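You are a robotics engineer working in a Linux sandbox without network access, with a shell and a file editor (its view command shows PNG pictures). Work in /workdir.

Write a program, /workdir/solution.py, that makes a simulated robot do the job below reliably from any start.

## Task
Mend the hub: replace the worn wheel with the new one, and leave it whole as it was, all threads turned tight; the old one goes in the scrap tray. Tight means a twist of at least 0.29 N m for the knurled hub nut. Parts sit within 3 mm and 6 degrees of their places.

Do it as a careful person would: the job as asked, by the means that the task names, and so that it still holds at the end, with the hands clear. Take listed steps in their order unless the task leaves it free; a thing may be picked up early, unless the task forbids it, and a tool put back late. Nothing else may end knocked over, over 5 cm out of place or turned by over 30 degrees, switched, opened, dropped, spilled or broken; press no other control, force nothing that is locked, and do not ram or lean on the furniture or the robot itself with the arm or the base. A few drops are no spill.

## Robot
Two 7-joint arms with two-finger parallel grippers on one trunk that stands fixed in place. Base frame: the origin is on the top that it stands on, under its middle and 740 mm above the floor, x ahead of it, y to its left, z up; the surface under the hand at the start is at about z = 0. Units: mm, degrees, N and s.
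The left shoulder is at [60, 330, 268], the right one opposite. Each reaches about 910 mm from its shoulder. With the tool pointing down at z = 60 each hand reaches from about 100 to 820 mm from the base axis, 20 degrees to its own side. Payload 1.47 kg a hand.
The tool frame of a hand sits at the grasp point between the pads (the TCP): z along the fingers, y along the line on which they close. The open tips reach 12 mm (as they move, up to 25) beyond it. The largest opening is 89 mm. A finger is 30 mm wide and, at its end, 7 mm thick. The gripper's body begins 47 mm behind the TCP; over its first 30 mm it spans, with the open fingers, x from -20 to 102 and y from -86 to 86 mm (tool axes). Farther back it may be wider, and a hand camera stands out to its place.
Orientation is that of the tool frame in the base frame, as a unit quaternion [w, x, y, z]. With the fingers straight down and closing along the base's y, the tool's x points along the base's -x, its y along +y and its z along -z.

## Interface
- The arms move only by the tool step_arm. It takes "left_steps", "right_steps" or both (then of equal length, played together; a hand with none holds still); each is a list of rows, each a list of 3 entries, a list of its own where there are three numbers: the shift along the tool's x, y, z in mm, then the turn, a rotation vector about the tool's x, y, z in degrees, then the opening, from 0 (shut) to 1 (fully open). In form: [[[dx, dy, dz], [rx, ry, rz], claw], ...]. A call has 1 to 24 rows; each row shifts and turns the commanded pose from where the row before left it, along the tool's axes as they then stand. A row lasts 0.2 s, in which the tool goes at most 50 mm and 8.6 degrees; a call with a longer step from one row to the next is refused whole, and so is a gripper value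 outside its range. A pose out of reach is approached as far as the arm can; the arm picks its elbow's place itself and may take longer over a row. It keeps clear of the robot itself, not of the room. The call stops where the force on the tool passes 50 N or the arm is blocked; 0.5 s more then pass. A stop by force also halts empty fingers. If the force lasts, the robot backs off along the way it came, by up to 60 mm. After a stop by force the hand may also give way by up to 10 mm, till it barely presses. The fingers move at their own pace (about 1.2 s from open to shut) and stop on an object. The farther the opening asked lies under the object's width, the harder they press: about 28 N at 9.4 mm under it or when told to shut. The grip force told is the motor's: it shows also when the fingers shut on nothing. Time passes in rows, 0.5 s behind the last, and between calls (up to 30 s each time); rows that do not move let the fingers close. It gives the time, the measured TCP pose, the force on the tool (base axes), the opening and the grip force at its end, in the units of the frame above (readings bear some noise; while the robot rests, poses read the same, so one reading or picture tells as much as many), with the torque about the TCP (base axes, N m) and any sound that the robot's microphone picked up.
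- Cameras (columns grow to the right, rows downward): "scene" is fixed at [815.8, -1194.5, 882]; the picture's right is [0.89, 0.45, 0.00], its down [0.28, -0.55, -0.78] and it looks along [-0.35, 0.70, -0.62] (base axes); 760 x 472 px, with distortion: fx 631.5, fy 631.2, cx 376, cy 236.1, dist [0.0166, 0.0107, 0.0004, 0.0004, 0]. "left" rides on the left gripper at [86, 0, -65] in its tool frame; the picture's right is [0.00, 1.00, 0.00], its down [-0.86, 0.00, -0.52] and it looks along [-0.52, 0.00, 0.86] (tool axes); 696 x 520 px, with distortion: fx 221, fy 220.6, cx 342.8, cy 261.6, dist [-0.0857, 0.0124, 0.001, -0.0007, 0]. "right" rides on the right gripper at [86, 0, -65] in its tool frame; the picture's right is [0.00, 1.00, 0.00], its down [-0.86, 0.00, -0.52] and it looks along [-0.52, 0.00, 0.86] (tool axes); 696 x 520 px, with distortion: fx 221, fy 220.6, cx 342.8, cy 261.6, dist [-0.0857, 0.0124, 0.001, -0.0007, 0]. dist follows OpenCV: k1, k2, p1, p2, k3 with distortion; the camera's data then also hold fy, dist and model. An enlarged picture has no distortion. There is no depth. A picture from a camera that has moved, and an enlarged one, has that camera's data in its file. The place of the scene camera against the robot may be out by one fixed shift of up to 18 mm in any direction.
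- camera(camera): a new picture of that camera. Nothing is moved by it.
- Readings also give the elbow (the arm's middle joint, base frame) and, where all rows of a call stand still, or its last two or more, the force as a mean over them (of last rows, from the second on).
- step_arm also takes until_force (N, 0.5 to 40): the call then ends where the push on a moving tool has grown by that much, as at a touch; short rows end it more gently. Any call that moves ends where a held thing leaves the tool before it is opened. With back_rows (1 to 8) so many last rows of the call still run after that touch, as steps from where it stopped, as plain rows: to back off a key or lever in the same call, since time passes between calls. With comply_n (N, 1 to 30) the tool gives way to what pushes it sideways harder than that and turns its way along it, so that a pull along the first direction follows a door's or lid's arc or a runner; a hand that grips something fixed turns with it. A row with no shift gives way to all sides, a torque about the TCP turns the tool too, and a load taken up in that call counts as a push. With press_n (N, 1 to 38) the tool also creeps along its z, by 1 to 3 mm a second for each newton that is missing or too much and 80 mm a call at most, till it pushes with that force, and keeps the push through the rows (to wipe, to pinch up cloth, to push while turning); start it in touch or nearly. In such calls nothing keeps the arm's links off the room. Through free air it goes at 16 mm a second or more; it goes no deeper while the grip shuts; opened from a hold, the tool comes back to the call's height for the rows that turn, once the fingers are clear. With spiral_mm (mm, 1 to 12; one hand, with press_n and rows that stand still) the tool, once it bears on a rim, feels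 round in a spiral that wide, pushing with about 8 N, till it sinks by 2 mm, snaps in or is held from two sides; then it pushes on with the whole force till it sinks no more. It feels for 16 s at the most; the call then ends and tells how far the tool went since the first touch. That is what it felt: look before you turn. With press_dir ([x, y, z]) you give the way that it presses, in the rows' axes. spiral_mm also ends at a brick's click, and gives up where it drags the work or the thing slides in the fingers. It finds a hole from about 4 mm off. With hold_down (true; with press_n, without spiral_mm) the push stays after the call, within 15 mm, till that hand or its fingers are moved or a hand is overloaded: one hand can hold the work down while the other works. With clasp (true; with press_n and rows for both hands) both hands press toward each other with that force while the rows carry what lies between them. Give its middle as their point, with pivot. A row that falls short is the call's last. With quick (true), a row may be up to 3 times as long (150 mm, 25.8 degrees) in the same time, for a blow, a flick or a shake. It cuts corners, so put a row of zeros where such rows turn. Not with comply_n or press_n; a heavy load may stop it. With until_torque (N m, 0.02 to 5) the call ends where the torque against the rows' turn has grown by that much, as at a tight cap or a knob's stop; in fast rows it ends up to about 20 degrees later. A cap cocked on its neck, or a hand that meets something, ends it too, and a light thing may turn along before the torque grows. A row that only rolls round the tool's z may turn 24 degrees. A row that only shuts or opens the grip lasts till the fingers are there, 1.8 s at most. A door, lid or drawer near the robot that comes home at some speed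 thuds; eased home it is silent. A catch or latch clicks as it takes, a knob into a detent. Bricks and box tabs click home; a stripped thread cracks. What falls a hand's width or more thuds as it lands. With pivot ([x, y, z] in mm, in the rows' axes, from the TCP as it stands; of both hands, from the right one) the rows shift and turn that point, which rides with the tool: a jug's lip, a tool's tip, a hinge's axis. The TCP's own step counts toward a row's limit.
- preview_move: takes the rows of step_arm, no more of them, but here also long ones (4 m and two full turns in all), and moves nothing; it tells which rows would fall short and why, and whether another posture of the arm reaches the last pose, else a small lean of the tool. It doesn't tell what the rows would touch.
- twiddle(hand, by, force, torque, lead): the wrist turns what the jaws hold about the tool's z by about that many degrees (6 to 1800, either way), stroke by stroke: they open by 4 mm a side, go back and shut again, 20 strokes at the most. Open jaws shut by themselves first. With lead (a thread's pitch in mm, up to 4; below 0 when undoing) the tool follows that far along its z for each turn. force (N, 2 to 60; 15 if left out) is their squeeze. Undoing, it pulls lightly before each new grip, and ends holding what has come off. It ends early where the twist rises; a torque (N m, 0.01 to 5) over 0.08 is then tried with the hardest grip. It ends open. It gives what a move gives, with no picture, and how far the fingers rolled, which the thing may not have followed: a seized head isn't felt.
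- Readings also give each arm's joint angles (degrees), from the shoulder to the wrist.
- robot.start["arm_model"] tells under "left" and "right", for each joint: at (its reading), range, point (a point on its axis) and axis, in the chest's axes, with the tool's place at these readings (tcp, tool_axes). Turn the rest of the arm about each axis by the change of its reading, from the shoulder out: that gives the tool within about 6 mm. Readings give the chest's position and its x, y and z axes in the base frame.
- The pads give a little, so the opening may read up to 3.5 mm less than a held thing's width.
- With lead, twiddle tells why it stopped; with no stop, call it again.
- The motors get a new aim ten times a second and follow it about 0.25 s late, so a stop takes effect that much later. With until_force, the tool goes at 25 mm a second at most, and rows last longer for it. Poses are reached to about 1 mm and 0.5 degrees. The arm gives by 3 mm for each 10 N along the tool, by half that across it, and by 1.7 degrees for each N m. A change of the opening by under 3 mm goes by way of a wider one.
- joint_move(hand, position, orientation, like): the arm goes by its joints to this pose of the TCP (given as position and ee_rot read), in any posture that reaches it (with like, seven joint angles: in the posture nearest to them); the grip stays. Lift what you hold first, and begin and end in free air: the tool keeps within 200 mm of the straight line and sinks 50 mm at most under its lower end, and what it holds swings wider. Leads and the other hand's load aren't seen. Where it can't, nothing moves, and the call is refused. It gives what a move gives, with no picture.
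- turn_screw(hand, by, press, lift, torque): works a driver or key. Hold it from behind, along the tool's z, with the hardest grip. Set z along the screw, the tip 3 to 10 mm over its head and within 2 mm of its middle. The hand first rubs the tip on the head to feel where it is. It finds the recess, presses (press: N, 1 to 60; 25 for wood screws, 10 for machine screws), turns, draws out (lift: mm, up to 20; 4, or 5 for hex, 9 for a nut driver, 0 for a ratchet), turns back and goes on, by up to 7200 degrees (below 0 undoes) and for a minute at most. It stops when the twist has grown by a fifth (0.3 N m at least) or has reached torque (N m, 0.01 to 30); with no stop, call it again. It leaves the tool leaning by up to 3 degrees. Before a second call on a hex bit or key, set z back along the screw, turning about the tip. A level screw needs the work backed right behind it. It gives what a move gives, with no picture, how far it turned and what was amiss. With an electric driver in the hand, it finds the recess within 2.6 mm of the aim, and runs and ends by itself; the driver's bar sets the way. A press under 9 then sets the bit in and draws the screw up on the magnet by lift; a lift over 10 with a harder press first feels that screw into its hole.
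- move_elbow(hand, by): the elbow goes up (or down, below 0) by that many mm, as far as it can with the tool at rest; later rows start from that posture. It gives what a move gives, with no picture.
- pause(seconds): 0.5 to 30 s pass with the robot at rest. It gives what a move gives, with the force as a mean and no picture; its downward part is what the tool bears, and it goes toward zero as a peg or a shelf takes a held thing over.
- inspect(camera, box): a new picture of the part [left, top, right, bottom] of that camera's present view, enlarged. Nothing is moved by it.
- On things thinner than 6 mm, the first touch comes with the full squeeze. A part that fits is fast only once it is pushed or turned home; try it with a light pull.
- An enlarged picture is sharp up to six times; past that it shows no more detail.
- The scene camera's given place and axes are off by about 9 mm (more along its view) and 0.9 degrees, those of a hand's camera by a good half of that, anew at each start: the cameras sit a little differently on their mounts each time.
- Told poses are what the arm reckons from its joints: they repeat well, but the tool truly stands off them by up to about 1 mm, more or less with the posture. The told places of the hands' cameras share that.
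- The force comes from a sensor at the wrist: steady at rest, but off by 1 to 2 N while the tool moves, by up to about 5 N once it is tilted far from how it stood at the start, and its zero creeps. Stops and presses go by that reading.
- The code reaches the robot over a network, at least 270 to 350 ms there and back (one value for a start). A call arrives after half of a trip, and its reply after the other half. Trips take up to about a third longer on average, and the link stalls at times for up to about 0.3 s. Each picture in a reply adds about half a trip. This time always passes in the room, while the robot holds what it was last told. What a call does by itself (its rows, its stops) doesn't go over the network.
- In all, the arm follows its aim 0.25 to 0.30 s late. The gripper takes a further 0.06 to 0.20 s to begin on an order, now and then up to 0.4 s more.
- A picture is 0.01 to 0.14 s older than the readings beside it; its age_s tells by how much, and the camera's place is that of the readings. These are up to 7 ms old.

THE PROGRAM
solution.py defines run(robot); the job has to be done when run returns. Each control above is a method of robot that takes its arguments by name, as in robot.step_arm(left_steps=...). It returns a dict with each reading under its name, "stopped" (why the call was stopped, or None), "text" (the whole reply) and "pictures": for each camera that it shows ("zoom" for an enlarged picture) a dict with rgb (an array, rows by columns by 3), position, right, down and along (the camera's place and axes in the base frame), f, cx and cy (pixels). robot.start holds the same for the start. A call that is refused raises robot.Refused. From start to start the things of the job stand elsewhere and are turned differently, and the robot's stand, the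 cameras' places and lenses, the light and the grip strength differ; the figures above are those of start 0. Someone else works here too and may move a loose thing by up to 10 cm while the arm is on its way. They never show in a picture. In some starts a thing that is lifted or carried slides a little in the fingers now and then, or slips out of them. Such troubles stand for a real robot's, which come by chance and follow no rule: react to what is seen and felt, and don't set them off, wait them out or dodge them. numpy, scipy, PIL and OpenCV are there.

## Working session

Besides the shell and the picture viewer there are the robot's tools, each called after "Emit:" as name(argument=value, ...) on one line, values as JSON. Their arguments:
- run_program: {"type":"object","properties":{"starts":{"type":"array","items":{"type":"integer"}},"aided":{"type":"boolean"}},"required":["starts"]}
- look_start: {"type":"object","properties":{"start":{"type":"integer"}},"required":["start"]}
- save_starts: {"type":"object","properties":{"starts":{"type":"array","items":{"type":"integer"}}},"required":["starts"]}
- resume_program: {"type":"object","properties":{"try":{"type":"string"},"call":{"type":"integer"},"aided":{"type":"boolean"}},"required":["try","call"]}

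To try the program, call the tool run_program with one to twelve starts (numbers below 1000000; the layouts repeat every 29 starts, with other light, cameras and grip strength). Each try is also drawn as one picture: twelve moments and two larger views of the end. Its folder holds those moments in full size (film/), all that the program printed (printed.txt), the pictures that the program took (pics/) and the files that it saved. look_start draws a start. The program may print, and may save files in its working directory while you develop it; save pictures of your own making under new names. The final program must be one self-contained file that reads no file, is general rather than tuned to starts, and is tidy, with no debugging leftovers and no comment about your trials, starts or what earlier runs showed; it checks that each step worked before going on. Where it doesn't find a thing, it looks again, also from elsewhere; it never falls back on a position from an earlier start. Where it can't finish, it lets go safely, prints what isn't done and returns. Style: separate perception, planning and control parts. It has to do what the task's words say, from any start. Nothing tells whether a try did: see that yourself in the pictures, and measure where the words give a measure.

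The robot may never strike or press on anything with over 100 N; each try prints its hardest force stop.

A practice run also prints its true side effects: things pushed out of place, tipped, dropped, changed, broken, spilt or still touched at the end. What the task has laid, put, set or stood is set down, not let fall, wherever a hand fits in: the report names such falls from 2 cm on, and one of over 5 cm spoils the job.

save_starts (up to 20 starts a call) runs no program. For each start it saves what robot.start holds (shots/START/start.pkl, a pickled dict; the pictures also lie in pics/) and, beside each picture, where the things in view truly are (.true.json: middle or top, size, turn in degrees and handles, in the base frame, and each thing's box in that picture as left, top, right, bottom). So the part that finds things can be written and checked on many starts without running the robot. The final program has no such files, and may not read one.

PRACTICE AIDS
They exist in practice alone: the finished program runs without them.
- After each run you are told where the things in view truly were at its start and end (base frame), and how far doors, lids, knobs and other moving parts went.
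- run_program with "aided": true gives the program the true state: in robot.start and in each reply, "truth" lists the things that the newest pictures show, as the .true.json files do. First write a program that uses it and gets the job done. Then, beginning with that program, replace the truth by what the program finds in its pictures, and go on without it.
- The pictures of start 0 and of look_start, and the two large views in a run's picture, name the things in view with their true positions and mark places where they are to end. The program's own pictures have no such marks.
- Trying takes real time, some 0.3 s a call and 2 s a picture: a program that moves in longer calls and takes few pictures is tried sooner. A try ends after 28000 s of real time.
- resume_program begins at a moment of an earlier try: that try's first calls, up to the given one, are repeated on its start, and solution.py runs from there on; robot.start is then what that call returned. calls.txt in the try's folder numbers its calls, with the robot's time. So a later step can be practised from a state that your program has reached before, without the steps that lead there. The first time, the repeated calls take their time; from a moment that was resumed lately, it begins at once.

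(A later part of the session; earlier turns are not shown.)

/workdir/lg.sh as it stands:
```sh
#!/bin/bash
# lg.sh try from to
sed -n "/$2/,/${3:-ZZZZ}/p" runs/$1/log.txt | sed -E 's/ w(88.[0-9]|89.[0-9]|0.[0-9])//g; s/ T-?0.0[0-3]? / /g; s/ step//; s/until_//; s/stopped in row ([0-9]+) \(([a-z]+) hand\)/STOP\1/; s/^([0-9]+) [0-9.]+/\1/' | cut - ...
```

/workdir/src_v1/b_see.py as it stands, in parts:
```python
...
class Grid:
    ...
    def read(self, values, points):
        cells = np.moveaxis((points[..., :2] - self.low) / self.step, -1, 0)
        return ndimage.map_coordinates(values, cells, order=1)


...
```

Emit:
run_program(starts=[90,91,92,93,94,95,96,97,98,99,100,108])

```text
start 90: the program ran to its end; ended at 586 s after 286 calls; force stops 0; side effects: none; picture: runs/059_start90/film.png
truly, at the start (base frame, mm): new wheel middle [155.0, 100.0, 63.0], turned -86.0 degrees; outer flange middle [275.0, -160.0, 86.0], turned -90.0 degrees; keyed collar middle [275.0, -160.0, 98.0], turned -90.0 degrees; knurled hub nut middle [275.0, -160.0, 113.0], turned -90.0 degrees; worn wheel middle [275.0, -160.0, 73.0], turned -90.0 degrees; scrap top [355.0, -441.0, 4.0], turned -56.0 degrees; leaflet middle [515.0, -42.0, 133.0], turned -89.0 degrees; scrap tray middle [355.0, -441.0, 13.0], turned -56.0 degrees; wheel rest middle [155.0, 100.0, 33.0], turned -86.0 degrees
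truly, at the end (base frame, mm): new wheel middle [275.0, -160.0, 73.0], turned -111.0 degrees; outer flange middle [275.0, -160.0, 86.0], turned -90.0 degrees; keyed collar middle [275.0, -160.0, 98.0], turned -88.0 degrees; knurled hub nut middle [275.0, -160.0, 112.0], turned -24.0 degrees; worn wheel middle [360.0, -429.0, 11.0], turned -89.0 degrees; scrap top [356.0, -441.0, 4.0], turned -56.0 degrees; wheel rest middle [155.0, 100.0, 33.0], turned -86.0 degrees; scrap tray middle [356.0, -441.0, 13.0], turned -56.0 degrees; leaflet middle [515.0, -42.0, 133.0], turned -89.0 degrees
The wheel is changed, and the nut is tight at 0.79 N m.

start 91: the program ran to its end; ended at 621 s after 293 calls; force stops 0; side effects: none; picture: runs/059_start91/film.png
truly, at the start (base frame, mm): new wheel middle [91.0, -142.0, 63.0], turned -25.0 degrees; outer flange middle [308.0, -202.0, 86.0], turned -45.0 degrees; keyed collar middle [308.0, -202.0, 98.0], turned -45.0 degrees; knurled hub nut middle [308.0, -202.0, 113.0], turned -45.0 degrees; worn wheel middle [308.0, -202.0, 73.0], turned -45.0 degrees; scrap top [473.0, -448.0, 4.0], turned -48.0 degrees; leaflet middle [455.0, 75.0, 133.0], turned -51.0 degrees; scrap tray middle [473.0, -448.0, 13.0], turned -48.0 degrees; wheel rest middle [91.0, -142.0, 33.0], turned -25.0 degrees
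truly, at the end (base frame, mm): new wheel middle [308.0, -201.0, 73.0], turned -50.0 degrees; outer flange middle [308.0, -201.0, 86.0], turned -50.0 degrees; keyed collar middle [307.0, -202.0, 98.0], turned -45.0 degrees; knurled hub nut middle [308.0, -202.0, 112.0], turned 26.0 degrees; worn wheel middle [479.0, -451.0, 11.0], turned -45.0 degrees; scrap top [474.0, -449.0, 4.0], turned -48.0 degrees; leaflet middle [455.0, 75.0, 133.0], turned -51.0 degrees; scrap tray middle [474.0, -449.0, 13.0], turned -48.0 degrees
The wheel is changed, and the nut is tight at 0.50 N m.

start 92: the program ran to its end; ended at 611 s after 296 calls; force stops 0; side effects: none; picture: runs/059_start92/film.png
truly, at the start (base frame, mm): new wheel middle [180.0, -54.0, 63.0], turned -46.0 degrees; outer flange middle [308.0, -202.0, 86.0], turned -45.0 degrees; keyed collar middle [308.0, -202.0, 98.0], turned -45.0 degrees; knurled hub nut middle [308.0, -202.0, 113.0], turned -45.0 degrees; worn wheel middle [308.0, -202.0, 73.0], turned -45.0 degrees; scrap top [537.0, -395.0, 4.0], turned -67.0 degrees; leaflet middle [416.0, 56.0, 133.0], turned -30.0 degrees; wheel rest middle [180.0, -54.0, 33.0], turned -46.0 degrees
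truly, at the end (base frame, mm): new wheel middle [308.0, -201.0, 73.0], turned -47.0 degrees; outer flange middle [308.0, -202.0, 86.0], turned -47.0 degrees; keyed collar middle [307.0, -202.0, 98.0], turned -45.0 degrees; knurled hub nut middle [308.0, -202.0, 112.0], turned 24.0 degrees; worn wheel middle [538.0, -397.0, 11.0], turned -45.0 degrees; scrap top [538.0, -395.0, 4.0], turned -67.0 degrees; leaflet middle [416.0, 56.0, 133.0], turned -30.0 degrees; wheel rest middle [181.0, -54.0, 33.0], turned -46.0 degrees
The wheel is changed, and the nut is tight at 0.56 N m.

start 93: the program ran to its end; ended at 625 s after 294 calls; force stops 0; side effects: none; picture: runs/059_start93/film.png
truly, at the start (base frame, mm): new wheel middle [94.0, -153.0, 63.0], turned -61.0 degrees; outer flange middle [308.0, -202.0, 86.0], turned -45.0 degrees; keyed collar middle [308.0, -202.0, 98.0], turned -45.0 degrees; knurled hub nut middle [308.0, -202.0, 113.0], turned -45.0 degrees; worn wheel middle [308.0, -202.0, 73.0], turned -45.0 degrees; scrap top [497.0, -428.0, 4.0], turned -44.0 degrees; scrap tray middle [497.0, -428.0, 13.0], turned -44.0 degrees; leaflet middle [581.0, -95.0, 133.0], turned -49.0 degrees
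truly, at the end (base frame, mm): new wheel middle [307.0, -201.0, 73.0], turned -77.0 degrees; outer flange middle [307.0, -201.0, 86.0], turned -46.0 degrees; keyed collar middle [308.0, -202.0, 98.0], turned -47.0 degrees; knurled hub nut middle [308.0, -202.0, 112.0], turned 18.0 degrees; worn wheel middle [499.0, -411.0, 11.0], turned -45.0 degrees; scrap top [498.0, -429.0, 4.0], turned -44.0 degrees; scrap tray middle [498.0, -429.0, 13.0], turned -44.0 degrees
The wheel is changed, and the nut is tight at 0.63 N m.

start 94: the program ran to its end; ended at 665 s after 334 calls; force stops 0; side effects: none; picture: runs/059_start94/film.png
truly, at the start (base frame, mm): new wheel middle [150.0, 96.0, 63.0], turned -35.0 degrees; outer flange middle [237.0, -131.0, 86.0], turned -45.0 degrees; keyed collar middle [237.0, -131.0, 98.0], turned -45.0 degrees; knurled hub nut middle [237.0, -131.0, 113.0], turned -45.0 degrees; worn wheel middle [237.0, -131.0, 73.0], turned -45.0 degrees; scrap top [406.0, -327.0, 4.0], turned -44.0 degrees; leaflet middle [495.0, -21.0, 133.0], turned -49.0 degrees; scrap tray middle [406.0, -327.0, 13.0], turned -44.0 degrees
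truly, at the end (base frame, mm): new wheel middle [237.0, -131.0, 73.0], turned -43.0 degrees; outer flange middle [237.0, -131.0, 86.0], turned 120.0 degrees; keyed collar middle [237.0, -131.0, 98.0], turned -46.0 degrees; knurled hub nut middle [237.0, -131.0, 112.0], turned -19.0 degrees; worn wheel middle [408.0, -312.0, 11.0], turned -45.0 degrees; scrap top [407.0, -328.0, 4.0], turned -44.0 degrees; leaflet middle [495.0, -21.0, 133.0], turned -49.0 degrees; wheel rest middle [151.0, 96.0, 33.0], turned -35.0 degrees; scrap tray middle [407.0, -328.0, 13.0], turned -44.0 degrees
Trouble: the keyed collar doesn't go on to the spindle.
The wheel is changed, and the nut is tight at 0.52 N m.

start 95: the program ran to its end; ended at 575 s after 285 calls; force stops 0; side effects: none; picture: runs/059_start95/film.png
truly, at the start (base frame, mm): new wheel middle [215.0, 60.0, 63.0], turned -58.0 degrees; outer flange middle [308.0, -131.0, 86.0], turned -45.0 degrees; keyed collar middle [308.0, -131.0, 98.0], turned -45.0 degrees; knurled hub nut middle [308.0, -131.0, 113.0], turned -45.0 degrees; worn wheel middle [308.0, -131.0, 73.0], turned -45.0 degrees; scrap top [423.0, -336.0, 4.0], turned -23.0 degrees; leaflet middle [555.0, 82.0, 133.0], turned -49.0 degrees; wheel rest middle [215.0, 60.0, 33.0], turned -58.0 degrees; scrap tray middle [423.0, -336.0, 13.0], turned -23.0 degrees
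truly, at the end (base frame, mm): new wheel middle [307.0, -131.0, 73.0], turned -57.0 degrees; outer flange middle [308.0, -131.0, 86.0], turned -46.0 degrees; keyed collar middle [308.0, -131.0, 98.0], turned -46.0 degrees; knurled hub nut middle [308.0, -131.0, 112.0], turned -24.0 degrees; worn wheel middle [421.0, -320.0, 11.0], turned -45.0 degrees; scrap top [424.0, -337.0, 4.0], turned -23.0 degrees; wheel rest middle [215.0, 60.0, 33.0], turned -58.0 degrees; leaflet middle [555.0, 82.0, 133.0], turned -49.0 degrees; scrap tray middle [424.0, -337.0, 13.0], turned -23.0 degrees
The wheel is changed, and the nut is tight at 0.57 N m.

start 96: the program ran to its end; ended at 611 s after 293 calls; force stops 0; side effects: none; picture: runs/059_start96/film.png
truly, at the start (base frame, mm): new wheel middle [170.0, -55.0, 63.0], turned -30.0 degrees; outer flange middle [343.0, -166.0, 86.0], turned -45.0 degrees; keyed collar middle [343.0, -166.0, 98.0], turned -45.0 degrees; knurled hub nut middle [343.0, -166.0, 113.0], turned -45.0 degrees; worn wheel middle [343.0, -166.0, 73.0], turned -45.0 degrees; scrap top [525.0, -352.0, 4.0], turned -81.0 degrees; leaflet middle [546.0, 56.0, 133.0], turned -54.0 degrees; scrap tray middle [525.0, -352.0, 13.0], turned -81.0 degrees; wheel rest middle [170.0, -55.0, 33.0], turned -30.0 degrees
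truly, at the end (base frame, mm): new wheel middle [343.0, -167.0, 73.0], turned -30.0 degrees; outer flange middle [343.0, -166.0, 86.0], turned -45.0 degrees; keyed collar middle [343.0, -167.0, 98.0], turned -45.0 degrees; knurled hub nut middle [343.0, -166.0, 112.0], turned 23.0 degrees; worn wheel middle [515.0, -343.0, 11.0], turned -45.0 degrees; scrap top [526.0, -353.0, 4.0], turned -81.0 degrees; wheel rest middle [170.0, -55.0, 33.0], turned -30.0 degrees; leaflet middle [546.0, 56.0, 133.0], turned -54.0 degrees
The wheel is changed, and the nut is tight at 0.65 N m.

start 97: the program ran to its end; ended at 681 s after 338 calls; force stops 0; side effects: none; picture: runs/059_start97/film.png
truly, at the start (base frame, mm): new wheel middle [190.0, 16.0, 63.0], turned -73.0 degrees; outer flange middle [308.0, -202.0, 86.0], turned -45.0 degrees; keyed collar middle [308.0, -202.0, 98.0], turned -45.0 degrees; knurled hub nut middle [308.0, -202.0, 113.0], turned -45.0 degrees; worn wheel middle [308.0, -202.0, 73.0], turned -45.0 degrees; scrap top [468.0, -369.0, 4.0], turned -31.0 degrees; leaflet middle [585.0, -100.0, 133.0], turned -43.0 degrees; scrap tray middle [468.0, -369.0, 13.0], turned -31.0 degrees; wheel rest middle [190.0, 16.0, 33.0], turned -73.0 degrees
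truly, at the end (base frame, mm): new wheel middle [308.0, -201.0, 73.0], turned -74.0 degrees; outer flange middle [308.0, -202.0, 86.0], turned -46.0 degrees; keyed collar middle [308.0, -202.0, 98.0], turned -46.0 degrees; knurled hub nut middle [308.0, -202.0, 112.0], turned 26.0 degrees; worn wheel middle [468.0, -356.0, 11.0], turned -45.0 degrees; scrap top [468.0, -370.0, 4.0], turned -31.0 degrees; wheel rest middle [190.0, 16.0, 33.0], turned -73.0 degrees; scrap tray middle [468.0, -370.0, 13.0], turned -31.0 degrees
Trouble: the views of the hub don't agree.
Trouble: the views of the hub don't agree.
The wheel is changed, and the nut is tight at 0.55 N m.

start 98: the program ran to its end; ended at 589 s after 285 calls; force stops 0; side effects: none; picture: runs/059_start98/film.png
truly, at the start (base frame, mm): new wheel middle [213.0, 8.0, 63.0], turned -44.0 degrees; outer flange middle [308.0, -202.0, 86.0], turned -45.0 degrees; keyed collar middle [308.0, -202.0, 98.0], turned -45.0 degrees; knurled hub nut middle [308.0, -202.0, 113.0], turned -45.0 degrees; worn wheel middle [308.0, -202.0, 73.0], turned -45.0 degrees; scrap top [494.0, -374.0, 4.0], turned -65.0 degrees; leaflet middle [471.0, 60.0, 133.0], turned -36.0 degrees; scrap tray middle [494.0, -374.0, 13.0], turned -65.0 degrees; wheel rest middle [213.0, 8.0, 33.0], turned -44.0 degrees
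truly, at the end (base frame, mm): new wheel middle [308.0, -201.0, 73.0], turned -46.0 degrees; outer flange middle [308.0, -202.0, 86.0], turned -45.0 degrees; keyed collar middle [308.0, -202.0, 98.0], turned -46.0 degrees; knurled hub nut middle [308.0, -202.0, 112.0], turned 19.0 degrees; worn wheel middle [495.0, -374.0, 11.0], turned -44.0 degrees; scrap top [495.0, -374.0, 4.0], turned -65.0 degrees; leaflet middle [471.0, 60.0, 133.0], turned -36.0 degrees; wheel rest middle [213.0, 8.0, 33.0], turned -44.0 degrees
The wheel is changed, and the nut is tight at 0.51 N m.

start 99: the program ran to its end; ended at 581 s after 291 calls; force stops 0; side effects: none; picture: runs/059_start99/film.png
truly, at the start (base frame, mm): new wheel middle [82.0, 137.0, 63.0], turned -69.0 degrees; outer flange middle [237.0, -131.0, 86.0], turned -45.0 degrees; keyed collar middle [237.0, -131.0, 98.0], turned -45.0 degrees; knurled hub nut middle [237.0, -131.0, 113.0], turned -45.0 degrees; worn wheel middle [237.0, -131.0, 73.0], turned -45.0 degrees; scrap top [363.0, -380.0, 4.0], turned -67.0 degrees; scrap tray middle [363.0, -380.0, 13.0], turned -67.0 degrees; leaflet middle [494.0, -8.0, 133.0], turned -52.0 degrees
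truly, at the end (base frame, mm): new wheel middle [237.0, -131.0, 73.0], turned -102.0 degrees; outer flange middle [237.0, -131.0, 86.0], turned -54.0 degrees; keyed collar middle [237.0, -131.0, 98.0], turned -46.0 degrees; knurled hub nut middle [237.0, -131.0, 112.0], turned -12.0 degrees; worn wheel middle [365.0, -379.0, 11.0], turned -45.0 degrees; scrap top [364.0, -381.0, 4.0], turned -67.0 degrees; leaflet middle [494.0, -8.0, 133.0], turned -52.0 degrees; scrap tray middle [364.0, -381.0, 13.0], turned -67.0 degrees; wheel rest middle [85.0, 137.0, 33.0], turned -70.0 degrees
The wheel is changed, and the nut is tight at 0.54 N m.

start 100: the program ran to its end; ended at 599 s after 294 calls; force stops 0; side effects: none; picture: runs/059_start100/film.png
truly, at the start (base frame, mm): new wheel middle [172.0, 55.0, 63.0], turned -49.0 degrees; outer flange middle [308.0, -202.0, 86.0], turned -45.0 degrees; keyed collar middle [308.0, -202.0, 98.0], turned -45.0 degrees; knurled hub nut middle [308.0, -202.0, 113.0], turned -45.0 degrees; worn wheel middle [308.0, -202.0, 73.0], turned -45.0 degrees; scrap top [493.0, -460.0, 4.0], turned -49.0 degrees; leaflet middle [490.0, 21.0, 133.0], turned -48.0 degrees; scrap tray middle [493.0, -460.0, 13.0], turned -49.0 degrees; wheel rest middle [172.0, 55.0, 33.0], turned -49.0 degrees
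truly, at the end (base frame, mm): new wheel middle [307.0, -201.0, 73.0], turned -49.0 degrees; outer flange middle [307.0, -202.0, 86.0], turned -46.0 degrees; keyed collar middle [308.0, -202.0, 98.0], turned -46.0 degrees; knurled hub nut middle [308.0, -202.0, 112.0], turned 24.0 degrees; worn wheel middle [498.0, -467.0, 11.0], turned -45.0 degrees; scrap top [493.0, -461.0, 4.0], turned -49.0 degrees; leaflet middle [490.0, 21.0, 133.0], turned -48.0 degrees; wheel rest middle [171.0, 55.0, 33.0], turned -49.0 degrees; scrap tray middle [493.0, -461.0, 13.0], turned -49.0 degrees
The wheel is changed, and the nut is tight at 0.62 N m.

start 108: the program ran to its end; ended at 674 s after 329 calls; force stops 0; side effects: none; picture: runs/059_start108/film.png
truly, at the start (base frame, mm): new wheel middle [93.0, -143.0, 63.0], turned -21.0 degrees; outer flange middle [308.0, -202.0, 86.0], turned -45.0 degrees; keyed collar middle [308.0, -202.0, 98.0], turned -45.0 degrees; knurled hub nut middle [308.0, -202.0, 113.0], turned -45.0 degrees; worn wheel middle [308.0, -202.0, 73.0], turned -45.0 degrees; scrap top [413.0, -400.0, 4.0], turned -29.0 degrees; leaflet middle [478.0, 15.0, 133.0], turned -35.0 degrees; scrap tray middle [413.0, -400.0, 13.0], turned -29.0 degrees
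truly, at the end (base frame, mm): new wheel middle [308.0, -202.0, 73.0], turned -45.0 degrees; outer flange middle [307.0, -201.0, 86.0], turned -45.0 degrees; keyed collar middle [307.0, -202.0, 98.0], turned -45.0 degrees; knurled hub nut middle [308.0, -202.0, 112.0], turned 49.0 degrees; worn wheel middle [411.0, -384.0, 11.0], turned -45.0 degrees; scrap top [413.0, -400.0, 4.0], turned -29.0 degrees; leaflet middle [478.0, 15.0, 133.0], turned -35.0 degrees; scrap tray middle [413.0, -400.0, 13.0], turned -29.0 degrees
Trouble: the keyed collar doesn't go on to the spindle.
The wheel is changed, and the nut is tight at 0.52 N m.
```

```bash
cd /workdir && ./lg.sh 059_start94 '== put_on keyed' '== put_on hub' 140 75
```

```text
== put_on keyed collar
223 join l[224.6 80.2 220. ] h-84.5 F[0.3 0.4 0.2] 
224 join l[269.8 284.3 171.9] h-69.0 F[0.4 -0.2 0.2] 
  -> fit_rings  [270.7 284.5   0.5] 1.00
  -> locate keyed collar [270.7 284.7   0. ]
226 l[270.3 285.6 43.5] h-69.0 F[0.4 0.3 0.3] w62.0 
  -> fit_rings  [271.  284.6   0.3] 0.90
228 l[270.6 285.4 25.4] h-69.0 F[0.5 0.5 0.5] w62.0 {'force': 8} 
229 l[270.5 285.4 25.4] h-69.1 F[0.4 0.4 0.6] w43.7 
230 l[270.4 284.6 152.6] h-69.0 F[0.3 0. -1.1] w43.7 
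231 l[235.8 -130.8 149.1] h-69.0 F[0.3 0.3 -1.2] w43.7 
  -> fit_rings  [ 236.2 -131.3  124.1] 0.99
  -> find_mark  224.69001959795978
233 l[236.2 -129.7 152.3] h-68.5 F[0.3 0.3 -1. ] w43.7 
  -> fit_rings  [ 236.1 -130.   126.9] 0.99
  -> find_mark  224.77079238516677
235 l[236.8 -129.6 142. ] h-68.5 F[0.2 0.1 -0.6] w43.7 
236 l[236.7 -130.7 141.9] h-68.0 F[0.7 0.2 -0.4] w43.7 
237 l[236.3 -129.4 128.3] h-68.0 F[1. -0.9 -2.6] w43.7 {'comply_n': 1, 'force': 12} STOP15: the force on the tool changed by as much as was 
238 l[236.2 -129.6 142.7] h-68.0 F[0. 0.4 -0.8] w43.7 {'comply_n': 1} 
239 l[238.4 -129.5 142.3] h-68.0 F[0.3 0.3 -0.8] w43.7 
240 l[238.5 -130.4 141.3] h-68.7 F[0.6 0.3 -0.5] w43.7 
241 l[236.9 -130.8 132.1] h-68.5 F[-0.2 1.6 -0.5] w43.7 {'comply_n': 1, 'force': 12} STOP12: the force on the tool changed by as much as was
242 l[237.5 -132.4 143.2] h-68.6 F[0.1 0.1 -0.8] w43.7 {'comply_n': 1} 
243 l[237.9 -128.2 141.1] h-68.1 F[0.3 -0.1 -0.8] w43.7 
244 l[237.8 -128.6 141.9] h-68.1 F[0.4 0.4 -0.9] w43.7 
245 l[236.9 -130.3 130. ] h-68.0 F[0. -0.6 0.5] w43.1 {'comply_n': 1, 'force': 12} STOP13: the force on the tool changed by as much as was a
246 l[236.9 -131.9 142.5] h-68.1 F[0.5 0.2 -1.1] w43.1 {'comply_n': 1} 
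247 l[237. -128. 141.2] h-68.1 F[0.6 0.1 -0.7] w43.1 
248 l[235.6 -129.2 141.8] h-68.5 F[0.4 0.1 -0.7] w43.1 
249 l[236.8 -130. 129.2] h-68.4 F[1.2 0. 0.5] w43.1 {'comply_n': 1, 'force': 12} STOP13: the force on the tool changed by as much as was ask
250 l[237.3 -131.2 141.9] h-68.6 F[0.5 0. -0.5] w43.1 {'comply_n': 1} 
251 l[235.4 -130. 141.7] h-67.8 F[0.4 0.2 -0.6] w43.1 
252 l[235. -130. 142.2] h-68.4 F[0.2 -0.1 -0.7] w43.1 
253 l[236.4 -130.2 128.2] h-68.4 F[1.1 -1.9 -1.3] w43.1 {'comply_n': 1, 'force': 12} STOP14: the force on the tool changed by as much as was
254 l[236.1 -130.1 143.1] h-68.4 F[0.2 0.1 -0.5] w43.1 {'comply_n': 1} 
255 l[236.3 -131.1 141.6] h-68.4 F[0.1 0.1 -0.7] w43.1 
256 l[236.2 -132.2 141.1] h-68.0 F[0.4 0. -0.8] w43.1 
257 l[237.4 -131. 131.2] h-67.8 F[0.3 0.9 -0.4] w42.5 {'comply_n': 1, 'force': 12} STOP13: the force on the tool changed by as much as was a
258 l[237.4 -132.1 142.7] h-67.8 F[0. 0.3 -1. ] w42.5 {'comply_n': 1} 
259 l[237.7 -131.7 141.9] h-68.2 F[0.3 0.3 -0.9] w42.5 
260 l[237.6 -131.6 141.7] h-68.2 F[0.5 0.3 -1. ] w42.5 
261 l[237.6 -131.2 131.1] h-68.2 F[-0.1 1.3 -0.4] w42.5 {'comply_n': 1, 'force': 12} STOP12: the force on the tool changed by as much as was
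262 l[238. -133.1 143.2] h-68.2 F[0.2 0.6 -1.1] w42.5 {'comply_n': 1} 
  !! put_on keyed collar the keyed collar doesn't go on to the spindle
== let_go 
263 l[238. -132.8 152.1] h-68.2 F[0.1 0.2 -0.8] w42.5 
264 l[228.1 32.3 42.7] h-23.4 F[0.5 0.5 -0.6] w42.5 
265 l[228. 31.9 31.3] h-23.5 F[0.4 0. -0.2] w42.5 {'force': 10} 
266 l[228. 32.1 28.7] h-23.5 F[0.3 0.4 0. ] w42.5 {'force': 4.0} STOP3: the force on the tool changed by as much as was asked; the c
267 l[228. 32. 28.7] h-23.5 F[0.3 0.3 0.1] w58.0 
268 l[228.1 32.7 171.6] h-23.5 F[0.3 -0.2 0.1] w58.0 
269 l[227.8 32.5 172.7] h-23.5 F[0.6 0. 0. ] 
== put_on keyed collar
  -> fit_rings  [227.   32.5   0.5] 0.98
  -> locate keyed collar [226.9  32.6   0. ]
271 l[227.2 32.5 171.3] h-28.5 F[0.5 0. 0.4] 
272 l[227.6 32.1 42.9] h-28.5 F[0.5 -0.2 0.6] w62.0 
  -> fit_rings  [227.4  32.9   0.3] 0.88
274 l[227.2 32.3 25.1] h-28.5 F[0.5 0. 0.2] w62.0 {'force': 8} 
275 l[227.2 32.1 25.3] h-28.5 F[0.5 0.3 0.3] w43.1 
276 l[226.7 32.4 152.6] h-28.5 F[0.9 0. -1. ] w43.1 
277 l[238. -130.1 152.5] h-68.5 F[0.4 -0.2 -0.8] w43.1 
  -> fit_rings  [ 236.7 -129.8  126.7] 0.99
  -> find_mark  220.72470284466604
279 l[237.8 -130.9 152. ] h-64.6 F[0.7 0.1 -0.8] w43.1 
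  -> fit_rings  [ 237.7 -130.6  127. ] 1.00
  -> find_mark  225.17075684816479
281 l[236.5 -130.8 141.3] h-64.6 F[0.3 0.1 -0.6] w43.1 
282 l[236.9 -130.9 142. ] h-64.6 F[0.4 0.2 -0.9] w43.1 
283 l[236.7 -130.4 118.4] h-64.6 F[0.4 0.4 1.7] w43.1 {'comply_n': 1, 'force': 12} 
284 l[236.7 -130.3 117.7] h-64.6 F[0.3 0.1 0.8] w58.3 
285 l[235.9 -130. 171.5] h-64.6 F[1.2 -0.1 -0.1] w58.3 
286 l[236.3 -129.5 171.9] h-64.6 F[0.4 0.1 0.4] 
287 join l[236.3 -131. 172.5] h-29.0 F[0.4 -0.1 0.1] 
```

```bash
cd /workdir && ./lg.sh 059_start108 '== put_on keyed' '== put_on hub' 140 36; grep -E "fit_mount|fit_rings|likely" runs/059_start97/log.txt | head -32 | cut -c1-200
```

```text
== put_on keyed collar
221 join l[164.5 11.2 171.9] h-65.1 F[0.6 0. -0.1] 
  -> fit_rings  [164.6  10.6  -0.2] 1.00
  -> locate keyed collar [164.6  10.5   0. ]
223 l[165.3 11.1 43.5] h-65.1 F[0.6 0.2 0. ] w61.6 
  -> fit_rings  [164.8  10.3  -0.1] 0.99
225 l[165.5 10.4 26.1] h-65.1 F[0.4 0. 0.1] w61.6 {'force': 8} 
226 l[165.5 10.5 25.9] h-65.1 F[0.4 -0.1 0.1] w43.2 
227 l[165.2 10.4 152.8] h-65.1 F[0.6 0. -1.1] w43.2 
228 l[310. -201.7 152.7] h-65.1 F[0.4 0.3 -1. ] w43.2 
  -> fit_rings  [ 309.9 -200.8  126.6] 0.99
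  -> find_mark  223.85032964729368
230 l[308.4 -201.5 142.5] h-63.8 F[0.6 0. -1.1] w43.2 
231 l[308.8 -202.2 141.9] h-63.8 F[0.7 0.1 -1.1] w43.2 
232 l[308.4 -201.9 130.2] h-63.8 F[0.4 0.4 0.8] w42.8 {'comply_n': 1, 'force': 12} STOP16: the force on the tool changed by as much as was a
233 l[309.5 -203.7 141.8] h-63.8 F[0.4 -0.1 -1. ] w42.8 {'comply_n': 1} 
234 l[310.1 -202.2 143. ] h-63.8 F[0.6 -0. -1. ] w42.8 
235 l[310.8 -200.9 141.7] h-63.8 F[0.7 0. -0.9] w42.8 
236 l[308.5 -201.8 130. ] h-63.8 F[0.4 0.1 0.4] w42.8 {'comply_n': 1, 'force': 12} STOP15: the force on the tool changed by as much as was a
237 l[309.6 -203.1 142.9] h-63.8 F[0.5 0.2 -1.1] w42.8 {'comply_n': 1} 
238 l[309. -201. 142.5] h-63.8 F[0.6 -0. -1. ] w42.8 
239 l[310. -200.5 142. ] h-63.8 F[0.6 -0.1 -1.2] w42.8 
240 l[308.3 -201.7 129.9] h-63.8 F[0.5 -0.1 0.3] w42.8 {'comply_n': 1, 'force': 12} STOP15: the force on the tool changed by as much as was 
241 l[309.3 -202.9 142.4] h-63.8 F[0.7 0.2 -1.3] w42.8 {'comply_n': 1} 
242 l[308.1 -201.1 142.9] h-63.8 F[0.8 0.2 -1.1] w42.8 
243 l[307.3 -200.2 141.8] h-63.8 F[0.7 0.1 -1.2] w42.8 
244 l[308.3 -201.7 129.7] h-63.8 F[1.4 -0.6 0.4] w42.8 {'comply_n': 1, 'force': 12} STOP15: the force on the tool changed by as much as was 
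245 l[309.2 -203. 142.7] h-63.8 F[0.8 0.3 -1.2] w42.8 {'comply_n': 1} 
246 l[307.2 -202.2 142.1] h-63.8 F[0.6 0.2 -1.1] w42.8 
247 l[306.9 -201.5 141.7] h-63.8 F[0.6 0.3 -1.2] w42.8 
248 l[308.2 -202. 130.2] h-63.8 F[1.3 0.3 0.4] w42.8 {'comply_n': 1, 'force': 12} STOP15: the force on the tool changed by as much as was as
249 l[309.2 -203.3 142.6] h-63.8 F[0.6 0.1 -1. ] w42.8 {'comply_n': 1} 
250 l[307.7 -203.2 142. ] h-63.8 F[0.7 0.2 -1.1] w42.8 
251 l[307.7 -203.1 142. ] h-63.8 F[0.8 0.2 -1.1] w42.8 
252 l[308.7 -202.9 133.4] h-63.8 F[0.3 1.8 0.2] w42.8 {'comply_n': 1, 'force': 12} STOP13: the force on the tool changed by as much as was a
253 l[309.5 -204.1 143. ] h-63.8 F[0.5 0.3 -1.2] w42.8 {'comply_n': 1} 
  -> likely_places worn wheel [array([ 309., -193.,   66.])]
  -> likely_places new wheel [array([189.,  20.,  56.]), array([ 429., -310.,   56.])]
  -> fit_rings  [ 300.2 -202.1   81.1] 1.00
  -> fit_rings  [ 308.3 -193.6   80.8] 1.00
  -> fit_rings  [ 314.8 -203.6   76.5] 0.75
  -> fit_rings  [ 307.3 -209.6   74.7] 0.70
  -> fit_mount  (array([ 0.6, -1.9, 13.8, -0.4,  0.3, -0.2]), array([ 307.8, -202.4,   66. ]), 3.995694560863671)
  -> likely_places worn wheel [array([ 312., -196.,   66.])]
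  -> likely_places new wheel [array([189.,  20.,  56.]), array([ 417., -340.,   56.])]
  -> fit_rings  [ 302.5 -204.4   77.3] 0.73
  -> fit_rings  [ 307.2 -193.    75.8] 0.71
  -> fit_rings  [ 317.  -202.1   80.6] 1.00
  -> fit_rings  [ 307.2 -210.2   74.9] 0.72
  -> fit_mount  (array([ 4.8, -3.1, 12.5, -0.9, -0.9,  0.9]), array([ 308.3, -202.5,   66. ]), 4.0941308217403956)
  -> likely_places worn wheel [array([ 309., -196.,   66.])]
  -> likely_places new wheel [array([189.,  20.,  56.]), array([ 417., -334.,   56.])]
  -> fit_rings  [ 302.4 -204.4   77.3] 0.74
  -> fit_rings  [ 308.7 -194.    81.1] 1.00
  -> fit_rings  [ 314.6 -202.1   77.5] 0.70
  -> fit_rings  [ 309.  -211.3   81.3] 1.00
  -> fit_mount  (array([ 2.6, -5.3, 13.1, -1.1,  0.3, -0.6]), array([ 308.7, -202.8,   66. ]), 2.0560874691170152)
  -> fit_rings  [ 304.5 -209.1   60.4] 1.00
  -> fit_rings  [ 298.3 -200.2   60.5] 1.00
  -> fit_rings  [ 308.7 -194.8   60.3] 1.00
  -> fit_rings  [ 314.2 -203.8   60.9] 1.00
  -> fit_mount  (array([ 0.5, -2.1, -8.1,  0.4, -0.3, -0. ]), array([ 306.4, -202. ,   66. ]), 0.47051655550844323)
  -> fit_rings  [ 306.3 -202.3  102.9] 0.97
  -> fit_rings  [ 306.5 -202.7  108.3] 0.97
  -> fit_rings  [ 306.4 -202.5  102.8] 0.96
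  -> fit_rings  [ 304.3 -198.6  105.4] 0.42
  -> fit_rings  [ 306.5 -202.9  103.1] 0.93
  -> fit_rings  [ 306.9 -203.8  108.8] 0.97
```

```bash
cd /workdir && cat > t_col.py <<'EOF'
import glob,re,sys,pickle
for d in sorted(glob.glob('runs/04[3489]_start*')+glob.glob('runs/059_start*')+glob.glob('runs/0[6-9]*_start*')):
    try: L=open(d+'/log.txt').read()
    except: continue
    out=[]
    for name in ('outer flange','keyed collar','hub nut'):
        for blk in re.findall(r'== put_on '+name+r'(.*?)(?=\n== (?:put_on|let_go|screw_on)|\Z)',L,re.S):
            z=[float(m) for m in re.findall(r'step l\[\S+ \S+ (\S+?)\s*\].*comply_n.: 1, .until',blk)]
            if len(z)>1: out.append(f"{name[-6:]} {z}")
    if out: print(d[5:],*out)
EOF
python3 t_col.py; ./lg.sh 059_start108 '== put_on keyed' '== put_on hub' 140 100 | sed -n '40,70p'; grep find_mark runs/059_start108/log.txt runs/059_start94/log.txt
```

```text
043_start45 flange [103.1, 102.9]
043_start48 flange [103.5, 101.9]
043_start55 flange [103.1, 102.6]
043_start56 flange [102.5, 101.7]
043_start57 flange [103.6, 103.2]
043_start58 flange [103.7, 102.5]
044_start55 flange [129.8, 130.0, 129.7, 131.6, 131.5, 129.5, 129.9] flange [102.7, 103.0]
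044_start59 flange [105.3, 104.2]
044_start60 flange [103.2, 102.5]
044_start62 flange [103.1, 102.5]
044_start63 flange [103.0, 102.7]
044_start64 flange [103.5, 102.0] collar [129.5, 129.1, 128.3, 121.2, 120.4]
044_start65 flange [103.7, 102.3]
048_start66 flange [103.6, 102.7]
048_start67 flange [103.4, 103.0]
048_start68 flange [102.3, 101.8]
048_start69 flange [103.3, 102.0]
048_start70 flange [102.7, 102.3]
048_start71 flange [103.3, 102.3]
048_start72 flange [103.2, 102.0] collar [132.7, 121.5, 136.5, 119.3]
048_start73 flange [103.4, 102.7]
048_start74 flange [102.6, 102.2]
048_start75 flange [102.6, 102.3]
048_start76 flange [103.5, 102.5]
048_start77 flange [102.6, 102.2]
049_start78 flange [103.4, 102.5]
049_start80 flange [103.7, 102.3]
049_start81 flange [108.2, 107.1]
049_start82 flange [103.2, 101.9]
049_start83 flange [103.5, 103.1]
049_start84 flange [103.9, 102.3]
049_start85 flange [102.8, 102.3]
049_start86 flange [103.2, 102.5]
049_start87 flange [102.7, 102.2]
049_start88 flange [103.3, 102.2]
049_start89 flange [103.1, 102.2]
059_start100 flange [103.0, 102.3]
059_start108 flange [101.9, 101.6] collar [130.2, 130.0, 129.9, 129.7, 130.2, 133.4, 133.5]
059_start90 flange [102.0, 101.6]
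059_start91 flange [103.1, 102.7]
059_start92 flange [104.5, 103.7]
059_start93 flange [103.5, 102.6]
059_start94 flange [103.5, 102.9] collar [128.3, 132.1, 130.0, 129.2, 128.2, 131.2, 131.1]
059_start95 flange [103.4, 102.3]
059_start96 flange [102.6, 102.4]
059_start97 flange [102.9, 102.1]
059_start98 flange [101.3, 101.2]
059_start99 flange [102.6, 102.4]
257 l[309.6 -203.8 143.2] h-63.6 F[0.6 0.1 -1.2] w42.8 {'comply_n': 1} 
  !! put_on keyed collar the keyed collar doesn't go on to the spindle
== let_go 
258 l[309.7 -203.8 151.8] h-63.6 F[0.6 0. -1.2] w42.8 
259 l[165.1 11.8 42.6] h-63.6 F[0.6 -0.1 -1.2] w42.8 
260 l[165.4 11.9 30.5] h-63.7 F[0.3 0.3 -1. ] w42.8 {'force': 10} 
261 l[165.3 12. 29.3] h-63.7 F[0.7 0.2 -0.8] w42.8 {'force': 4.0} STOP3: the force on the tool changed by as much as was asked; the c
262 l[165.3 12. 29.3] h-63.7 F[0.7 0.2 -0.2] w58.0 
263 l[164.7 11.8 172.2] h-63.7 F[0.6 0.2 -0.4] w58.0 
264 l[164.9 11.6 172.1] h-63.6 F[0.6 0.2 -0.2] 
== put_on keyed collar
  -> fit_rings  [165.3  12.9  -0.2] 1.00
  -> locate keyed collar [165.3  12.8   0. ]
266 l[165.6 12.5 171.8] h-63.6 F[0.4 0.2 -0.1] 
267 l[166.1 12.9 43.4] h-63.8 F[0.6 0.2 -0.1] w61.9 
  -> fit_rings  [165.2  13.1  -0. ] 1.00
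269 l[165.9 12.6 25.5] h-63.8 F[0.8 0.1 0.2] w61.9 {'force': 8} 
270 l[165.7 12.7 25.5] h-63.8 F[0.5 0.2 0.1] w42.5 
271 l[165.8 12.9 152.3] h-63.6 F[0.5 0.1 -0.9] w42.5 
272 l[309.1 -201.6 152.3] h-65.1 F[0.4 0.3 -1. ] w42.5 
  -> fit_rings  [ 309.1 -200.8  126.7] 0.99
  -> find_mark  220.2451093344527
274 l[308.2 -202.3 152.4] h-60.1 F[0.6 0.2 -0.9] w42.5 
  -> fit_rings  [ 308.2 -201.8  127.6] 0.99
  -> find_mark  225.29392349471703
276 l[308.6 -201.1 141.3] h-60.2 F[0.5 0.1 -0.9] w42.5 
277 l[308.6 -201.1 141.3] h-60.2 F[0.6 0. -0.9] w42.5 
278 l[308.2 -201.4 118.2] h-60.2 F[0.2 0.4 1.7] w42.5 {'comply_n': 1, 'force': 12} 
279 l[308.4 -201.2 117.4] h-60.2 F[0.4 0.2 0.6] w58.0 
280 l[308.4 -200.8 171.9] h-60.2 F[0.5 0.1 -0.5] w58.0 
281 l[308.6 -201.2 172.2] h-60.2 F[0.4 0.2 -0.1] 
runs/059_start108/log.txt:  -> find_mark  225.22835614577392
runs/059_start108/log.txt:  -> find_mark  223.85032964729368
runs/059_start108/log.txt:  -> find_mark  220.2451093344527
runs/059_start108/log.txt:  -> find_mark  225.29392349471703
runs/059_start108/log.txt:  -> find_mark  225.1227735342878
runs/059_start94/log.txt:  -> find_mark  225.0698717165404
runs/059_start94/log.txt:  -> find_mark  224.69001959795978
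runs/059_start94/log.txt:  -> find_mark  224.77079238516677
runs/059_start94/log.txt:  -> find_mark  220.72470284466604
runs/059_start94/log.txt:  -> find_mark  225.17075684816479
runs/059_start94/log.txt:  -> find_mark  223.76921683849605
```

```bash
cd /workdir && sed -n 1,104p src/b_see2.py; grep -n "def fit_mount" -A30 src/b_see*.py | cut -d- -f3-; grep -h "fit_mount" runs/04[3489]_*/log.txt runs/059_*/log.txt | sed -E 's/.*array\(\[([^]]*)\]\), array.*\), ([0-9.]+)\)/\1 \2/' | tr -d ',' | awk '{print $3, $7}' | sort -n | awk '{printf "%s(%.1f) ", $1, $2}'
```

```text
def edge_strengths(view, points, across):
    """From 0 to 1, how sharply the colour changes across each of the points."""
    change = np.linalg.norm(view.tones(points + across) - view.tones(points - across), axis=-1)
    return view.shows(points) * change / (change + 0.2)


def ring_strengths(view, rings, centre, width, axes=np.eye(3)):
    outward = direction(np.arange(0, 360, 3.0)) @ axes.T
    rings = np.array(rings)[:, None, :]
    points = centre + rings[..., :1] * outward + rings[..., 1:] * axes[:, 2]
    return edge_strengths(view, points, width * outward)


def sharp_share(view, rings, centre, axes=np.eye(3)):
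    strengths = ring_strengths(view, rings, centre, 0.8, axes)
    return float(np.mean(strengths > 0.4) / max(np.mean(strengths > 0), 0.4))


def climb(merit, start, steps):
    """The unknowns near the start at which the merit peaks; steps are the first ones tried."""
    return minimize(lambda unknowns: -merit(unknowns), start, method="Nelder-Mead",
                    options={"initial_simplex": np.vstack([start, start + steps]), "xatol": 0.02}).x


def fit_tray(view, tray):
    """The tray more exactly, by the outline of its rim as it is seen from above."""
    outward = direction(np.arange(0, 360, 90.0))[:, None]
    outline = outward + np.linspace(-0.9, 0.9, 40)[:, None] * np.cross(UP, outward)
    outline = outline * vec(*TRAY_SIZE, 0) / 2 + TRAY_RIM * UP

    def sharpness(unknowns, width):
        axes = turn(UP * unknowns[2])
        points = at_height(unknowns, 0.0) + outline @ axes.T
        inner, outer = (view.tones(points + way * width * outward @ axes.T) for way in (-1, 1))
        return np.mean(view.shows(points) * np.tanh((inner - outer) @ vec(1, -1, 0) / 2))

    unknowns = at_height(tray.place, tray.angle)
    for width in (6.0, 3.0, 1.5):
        unknowns = climb(partial(sharpness, width=width), unknowns, width * np.diag([1, 1, 0.5]))
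    return Placed(at_height(unknowns, 0.0), unknowns[2])


def fit_rings(view, rings, guess, reach):
    """The centre, within reach of the guess, about which the view best shows
    the rings (radius and height), and how much of the first one is sharp."""
    radius, top = rings[0]
    grid = Grid.around(guess, reach + radius + 5, 0.7)
    near = np.linalg.norm(grid.xy - guess[:2], axis=-1) <= reach
    radii = [r for r, height in rings if abs(height - top) <= 1]
    peaks = {z: grid.peak(near * ring_votes(view, radii, grid, z + top))
             for z in guess[2] + np.arange(-9, 10, 3)}
    z = max(peaks, key=lambda z: peaks[z][1])
    centre = at_height(peaks[z][0], z)
    sight = (centre - view.position) / np.linalg.norm(centre - view.position)
    for width in (1.0, 0.5, 0.25):
        centre = climb(lambda at: ring_strengths(view, rings, at, width).mean(), centre,
                       width * np.array([[1, 0, 0], [0, 1, 0], 3 * sight]))
    return centre, sharp_share(view, rings[:1], centre)


def fit_tilt(view, rings, centre, hinge, tilt=0.0):
    """How far rings near this centre are tipped about the hinge's direction, and their centre."""
    top = rings[0][1]
    about_top = [(radius, height - top) for radius, height in rings]

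    def sharpness(unknowns, width):
        axes = turn(3 * unknowns[3] * hinge)
        return ring_strengths(view, about_top, unknowns[:3], width, axes).mean()

    unknowns = np.r_[centre + top * UP, tilt / 3]
    for width in (2.0, 1.0, 0.4):
        unknowns = climb(partial(sharpness, width=width), unknowns, width * np.eye(4))
    tilt = 3 * unknowns[3]
    return tilt, unknowns[:3] - top * turn(tilt * hinge)[:, 2]


def fit_lean(view, rings, start):
    """For rings near the start that may lean any way: their centre and axes."""
    def merit(fit):
        centre, axes = fit
        return ring_strengths(view, rings, centre, 0.4, axes).mean() - np.arccos(axes[2, 2]) / 14

    fits = [(start, np.eye(3))]
    for hinge, tilt in product(direction(np.arange(0, 360, 30)), (18, 36)):
        tilt, centre = fit_tilt(view, rings, start, hinge, tilt)
        if 9 < abs(tilt) < 50:
            fits.append((centre, turn(tilt * hinge)))
    return max(fits, key=merit)


def has_colour_of(view, part, place):
    """Whether the top face there is pink for the new wheel, brass for the collar, else drab."""
    radii = part.radius * np.array([0.65, 0.75, 0.85])[:, None, None]
    points = place + part.height * UP + radii * direction(np.arange(0, 360, 10))
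    shown = view.shows(points)
    if not shown.any():
        return False
    colours = np.median(view.colours(points)[shown], axis=0)[None]
    tints = {NEW_WHEEL: is_red(colours)[0], COLLAR: is_yellow(colours)[0]}
    drab = not any([*tints.values(), is_green(colours, 0.15)[0], is_blue(colours)[0]])
    return tints.get(part, drab)


src/b_see2.py:181:def fit_mount(views, sightings, z):
    """A camera's mount and a fixed thing's place, from where it seemed to be in several views."""
    def misfit(unknowns):
        mount, place = unknowns[:6], at_height(unknowns[6:], z)
        errors = [mount / [5, 5, 5, 0.6, 0.6, 0.6]]
        for view, sighting in zip(views, sightings):
            seen = view.axes @ (sighting - view.position)
            error = turn(mount[3:]) @ seen + mount[:3] - view.axes @ (place - view.position)
            in_depth = seen * (error @ seen) / (seen @ seen)
            errors.append((error - in_depth) / 0.3 + in_depth / 1.0)
        return np.concatenate(errors)

    fit = least_squares(misfit, np.r_[np.zeros(6), np.mean(sightings, 0)[:2]])
    return fit.x[:6], at_height(fit.x[6:], z), float(np.abs(fit.fun[6:]).max())

-12.2(0.4) -11.6(0.4) -11.4(0.6) -11.(0.5) -10.9(0.5) -9.5(0.4) -9.4(0.4) -8.9(0.4) -8.4(0.4) -8.3(0.3) -8.1(0.5) -8.(0.5) -7.(0.4) -6.7(0.3) -6.3(0.5) -6.(0.4) -5.7(0.2) -5.5(0.6) -5.2(0.3) -4.7(0.5) -4.7(0.5) -4.5(0.4) -4.5(0.8) -4.4(0.4) -4.3(0.3) -4.1(0.3) -4.1(0.5) -3.8(0.6) -3.8(1.5) -3.6(0.3) -2.6(0.2) -2.5(0.4) -2.4(0.3) -2.4(0.4) -2.3(0.3) -2.2(0.5) -2.2(0.5) -2.(0.3) -1.7(0.2) -1.7(0.3) -1.7(0.6) -1.5(0.2) -1.5(0.4) -1.5(0.4) -1.5(0.5) -1.5(0.5) -1.4(0.5) -1.3(0.4) -1.3(0.5) -1.1(0.7) -1.(0.6) -0.8(0.7) -0.7(0.4) -0.5(0.5) -0.1(0.3) -0.(0.6) 0.5(0.5) 0.6(0.5) 0.6(0.5) 0.8(0.2) 0.8(0.6) 0.8(0.8) 1.(0.4) 1.1(0.4) 1.1(0.5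) 1.3(0.6) 1.6(0.5) 1.8(0.4) 1.8(0.6) 2.1(0.4) 2.1(0.4) 2.4(0.5) 2.5(0.4) 2.7(0.4) 2.8(0.3) 2.8(0.4) 3.1(0.5) 3.4(0.2) 3.4(0.6) 3.4(0.6) 3.5(0.6) 3.9(0.4) 4.3(0.3) 4.3(0.5) 5.1(0.4) 5.1(0.6) 5.6(0.4) 5.6(0.5) 5.7(0.7) 5.8(0.4) 6.5(0.5) 6.7(0.4) 7.3(0.3) 8.7(0.5) 10.2(0.4) 11.1(0.6) 12.(0.5) 12.5(4.1) 12.6(2.0) 13.1(2.1) 13.6(0.6) 13.8(4.0) 
```

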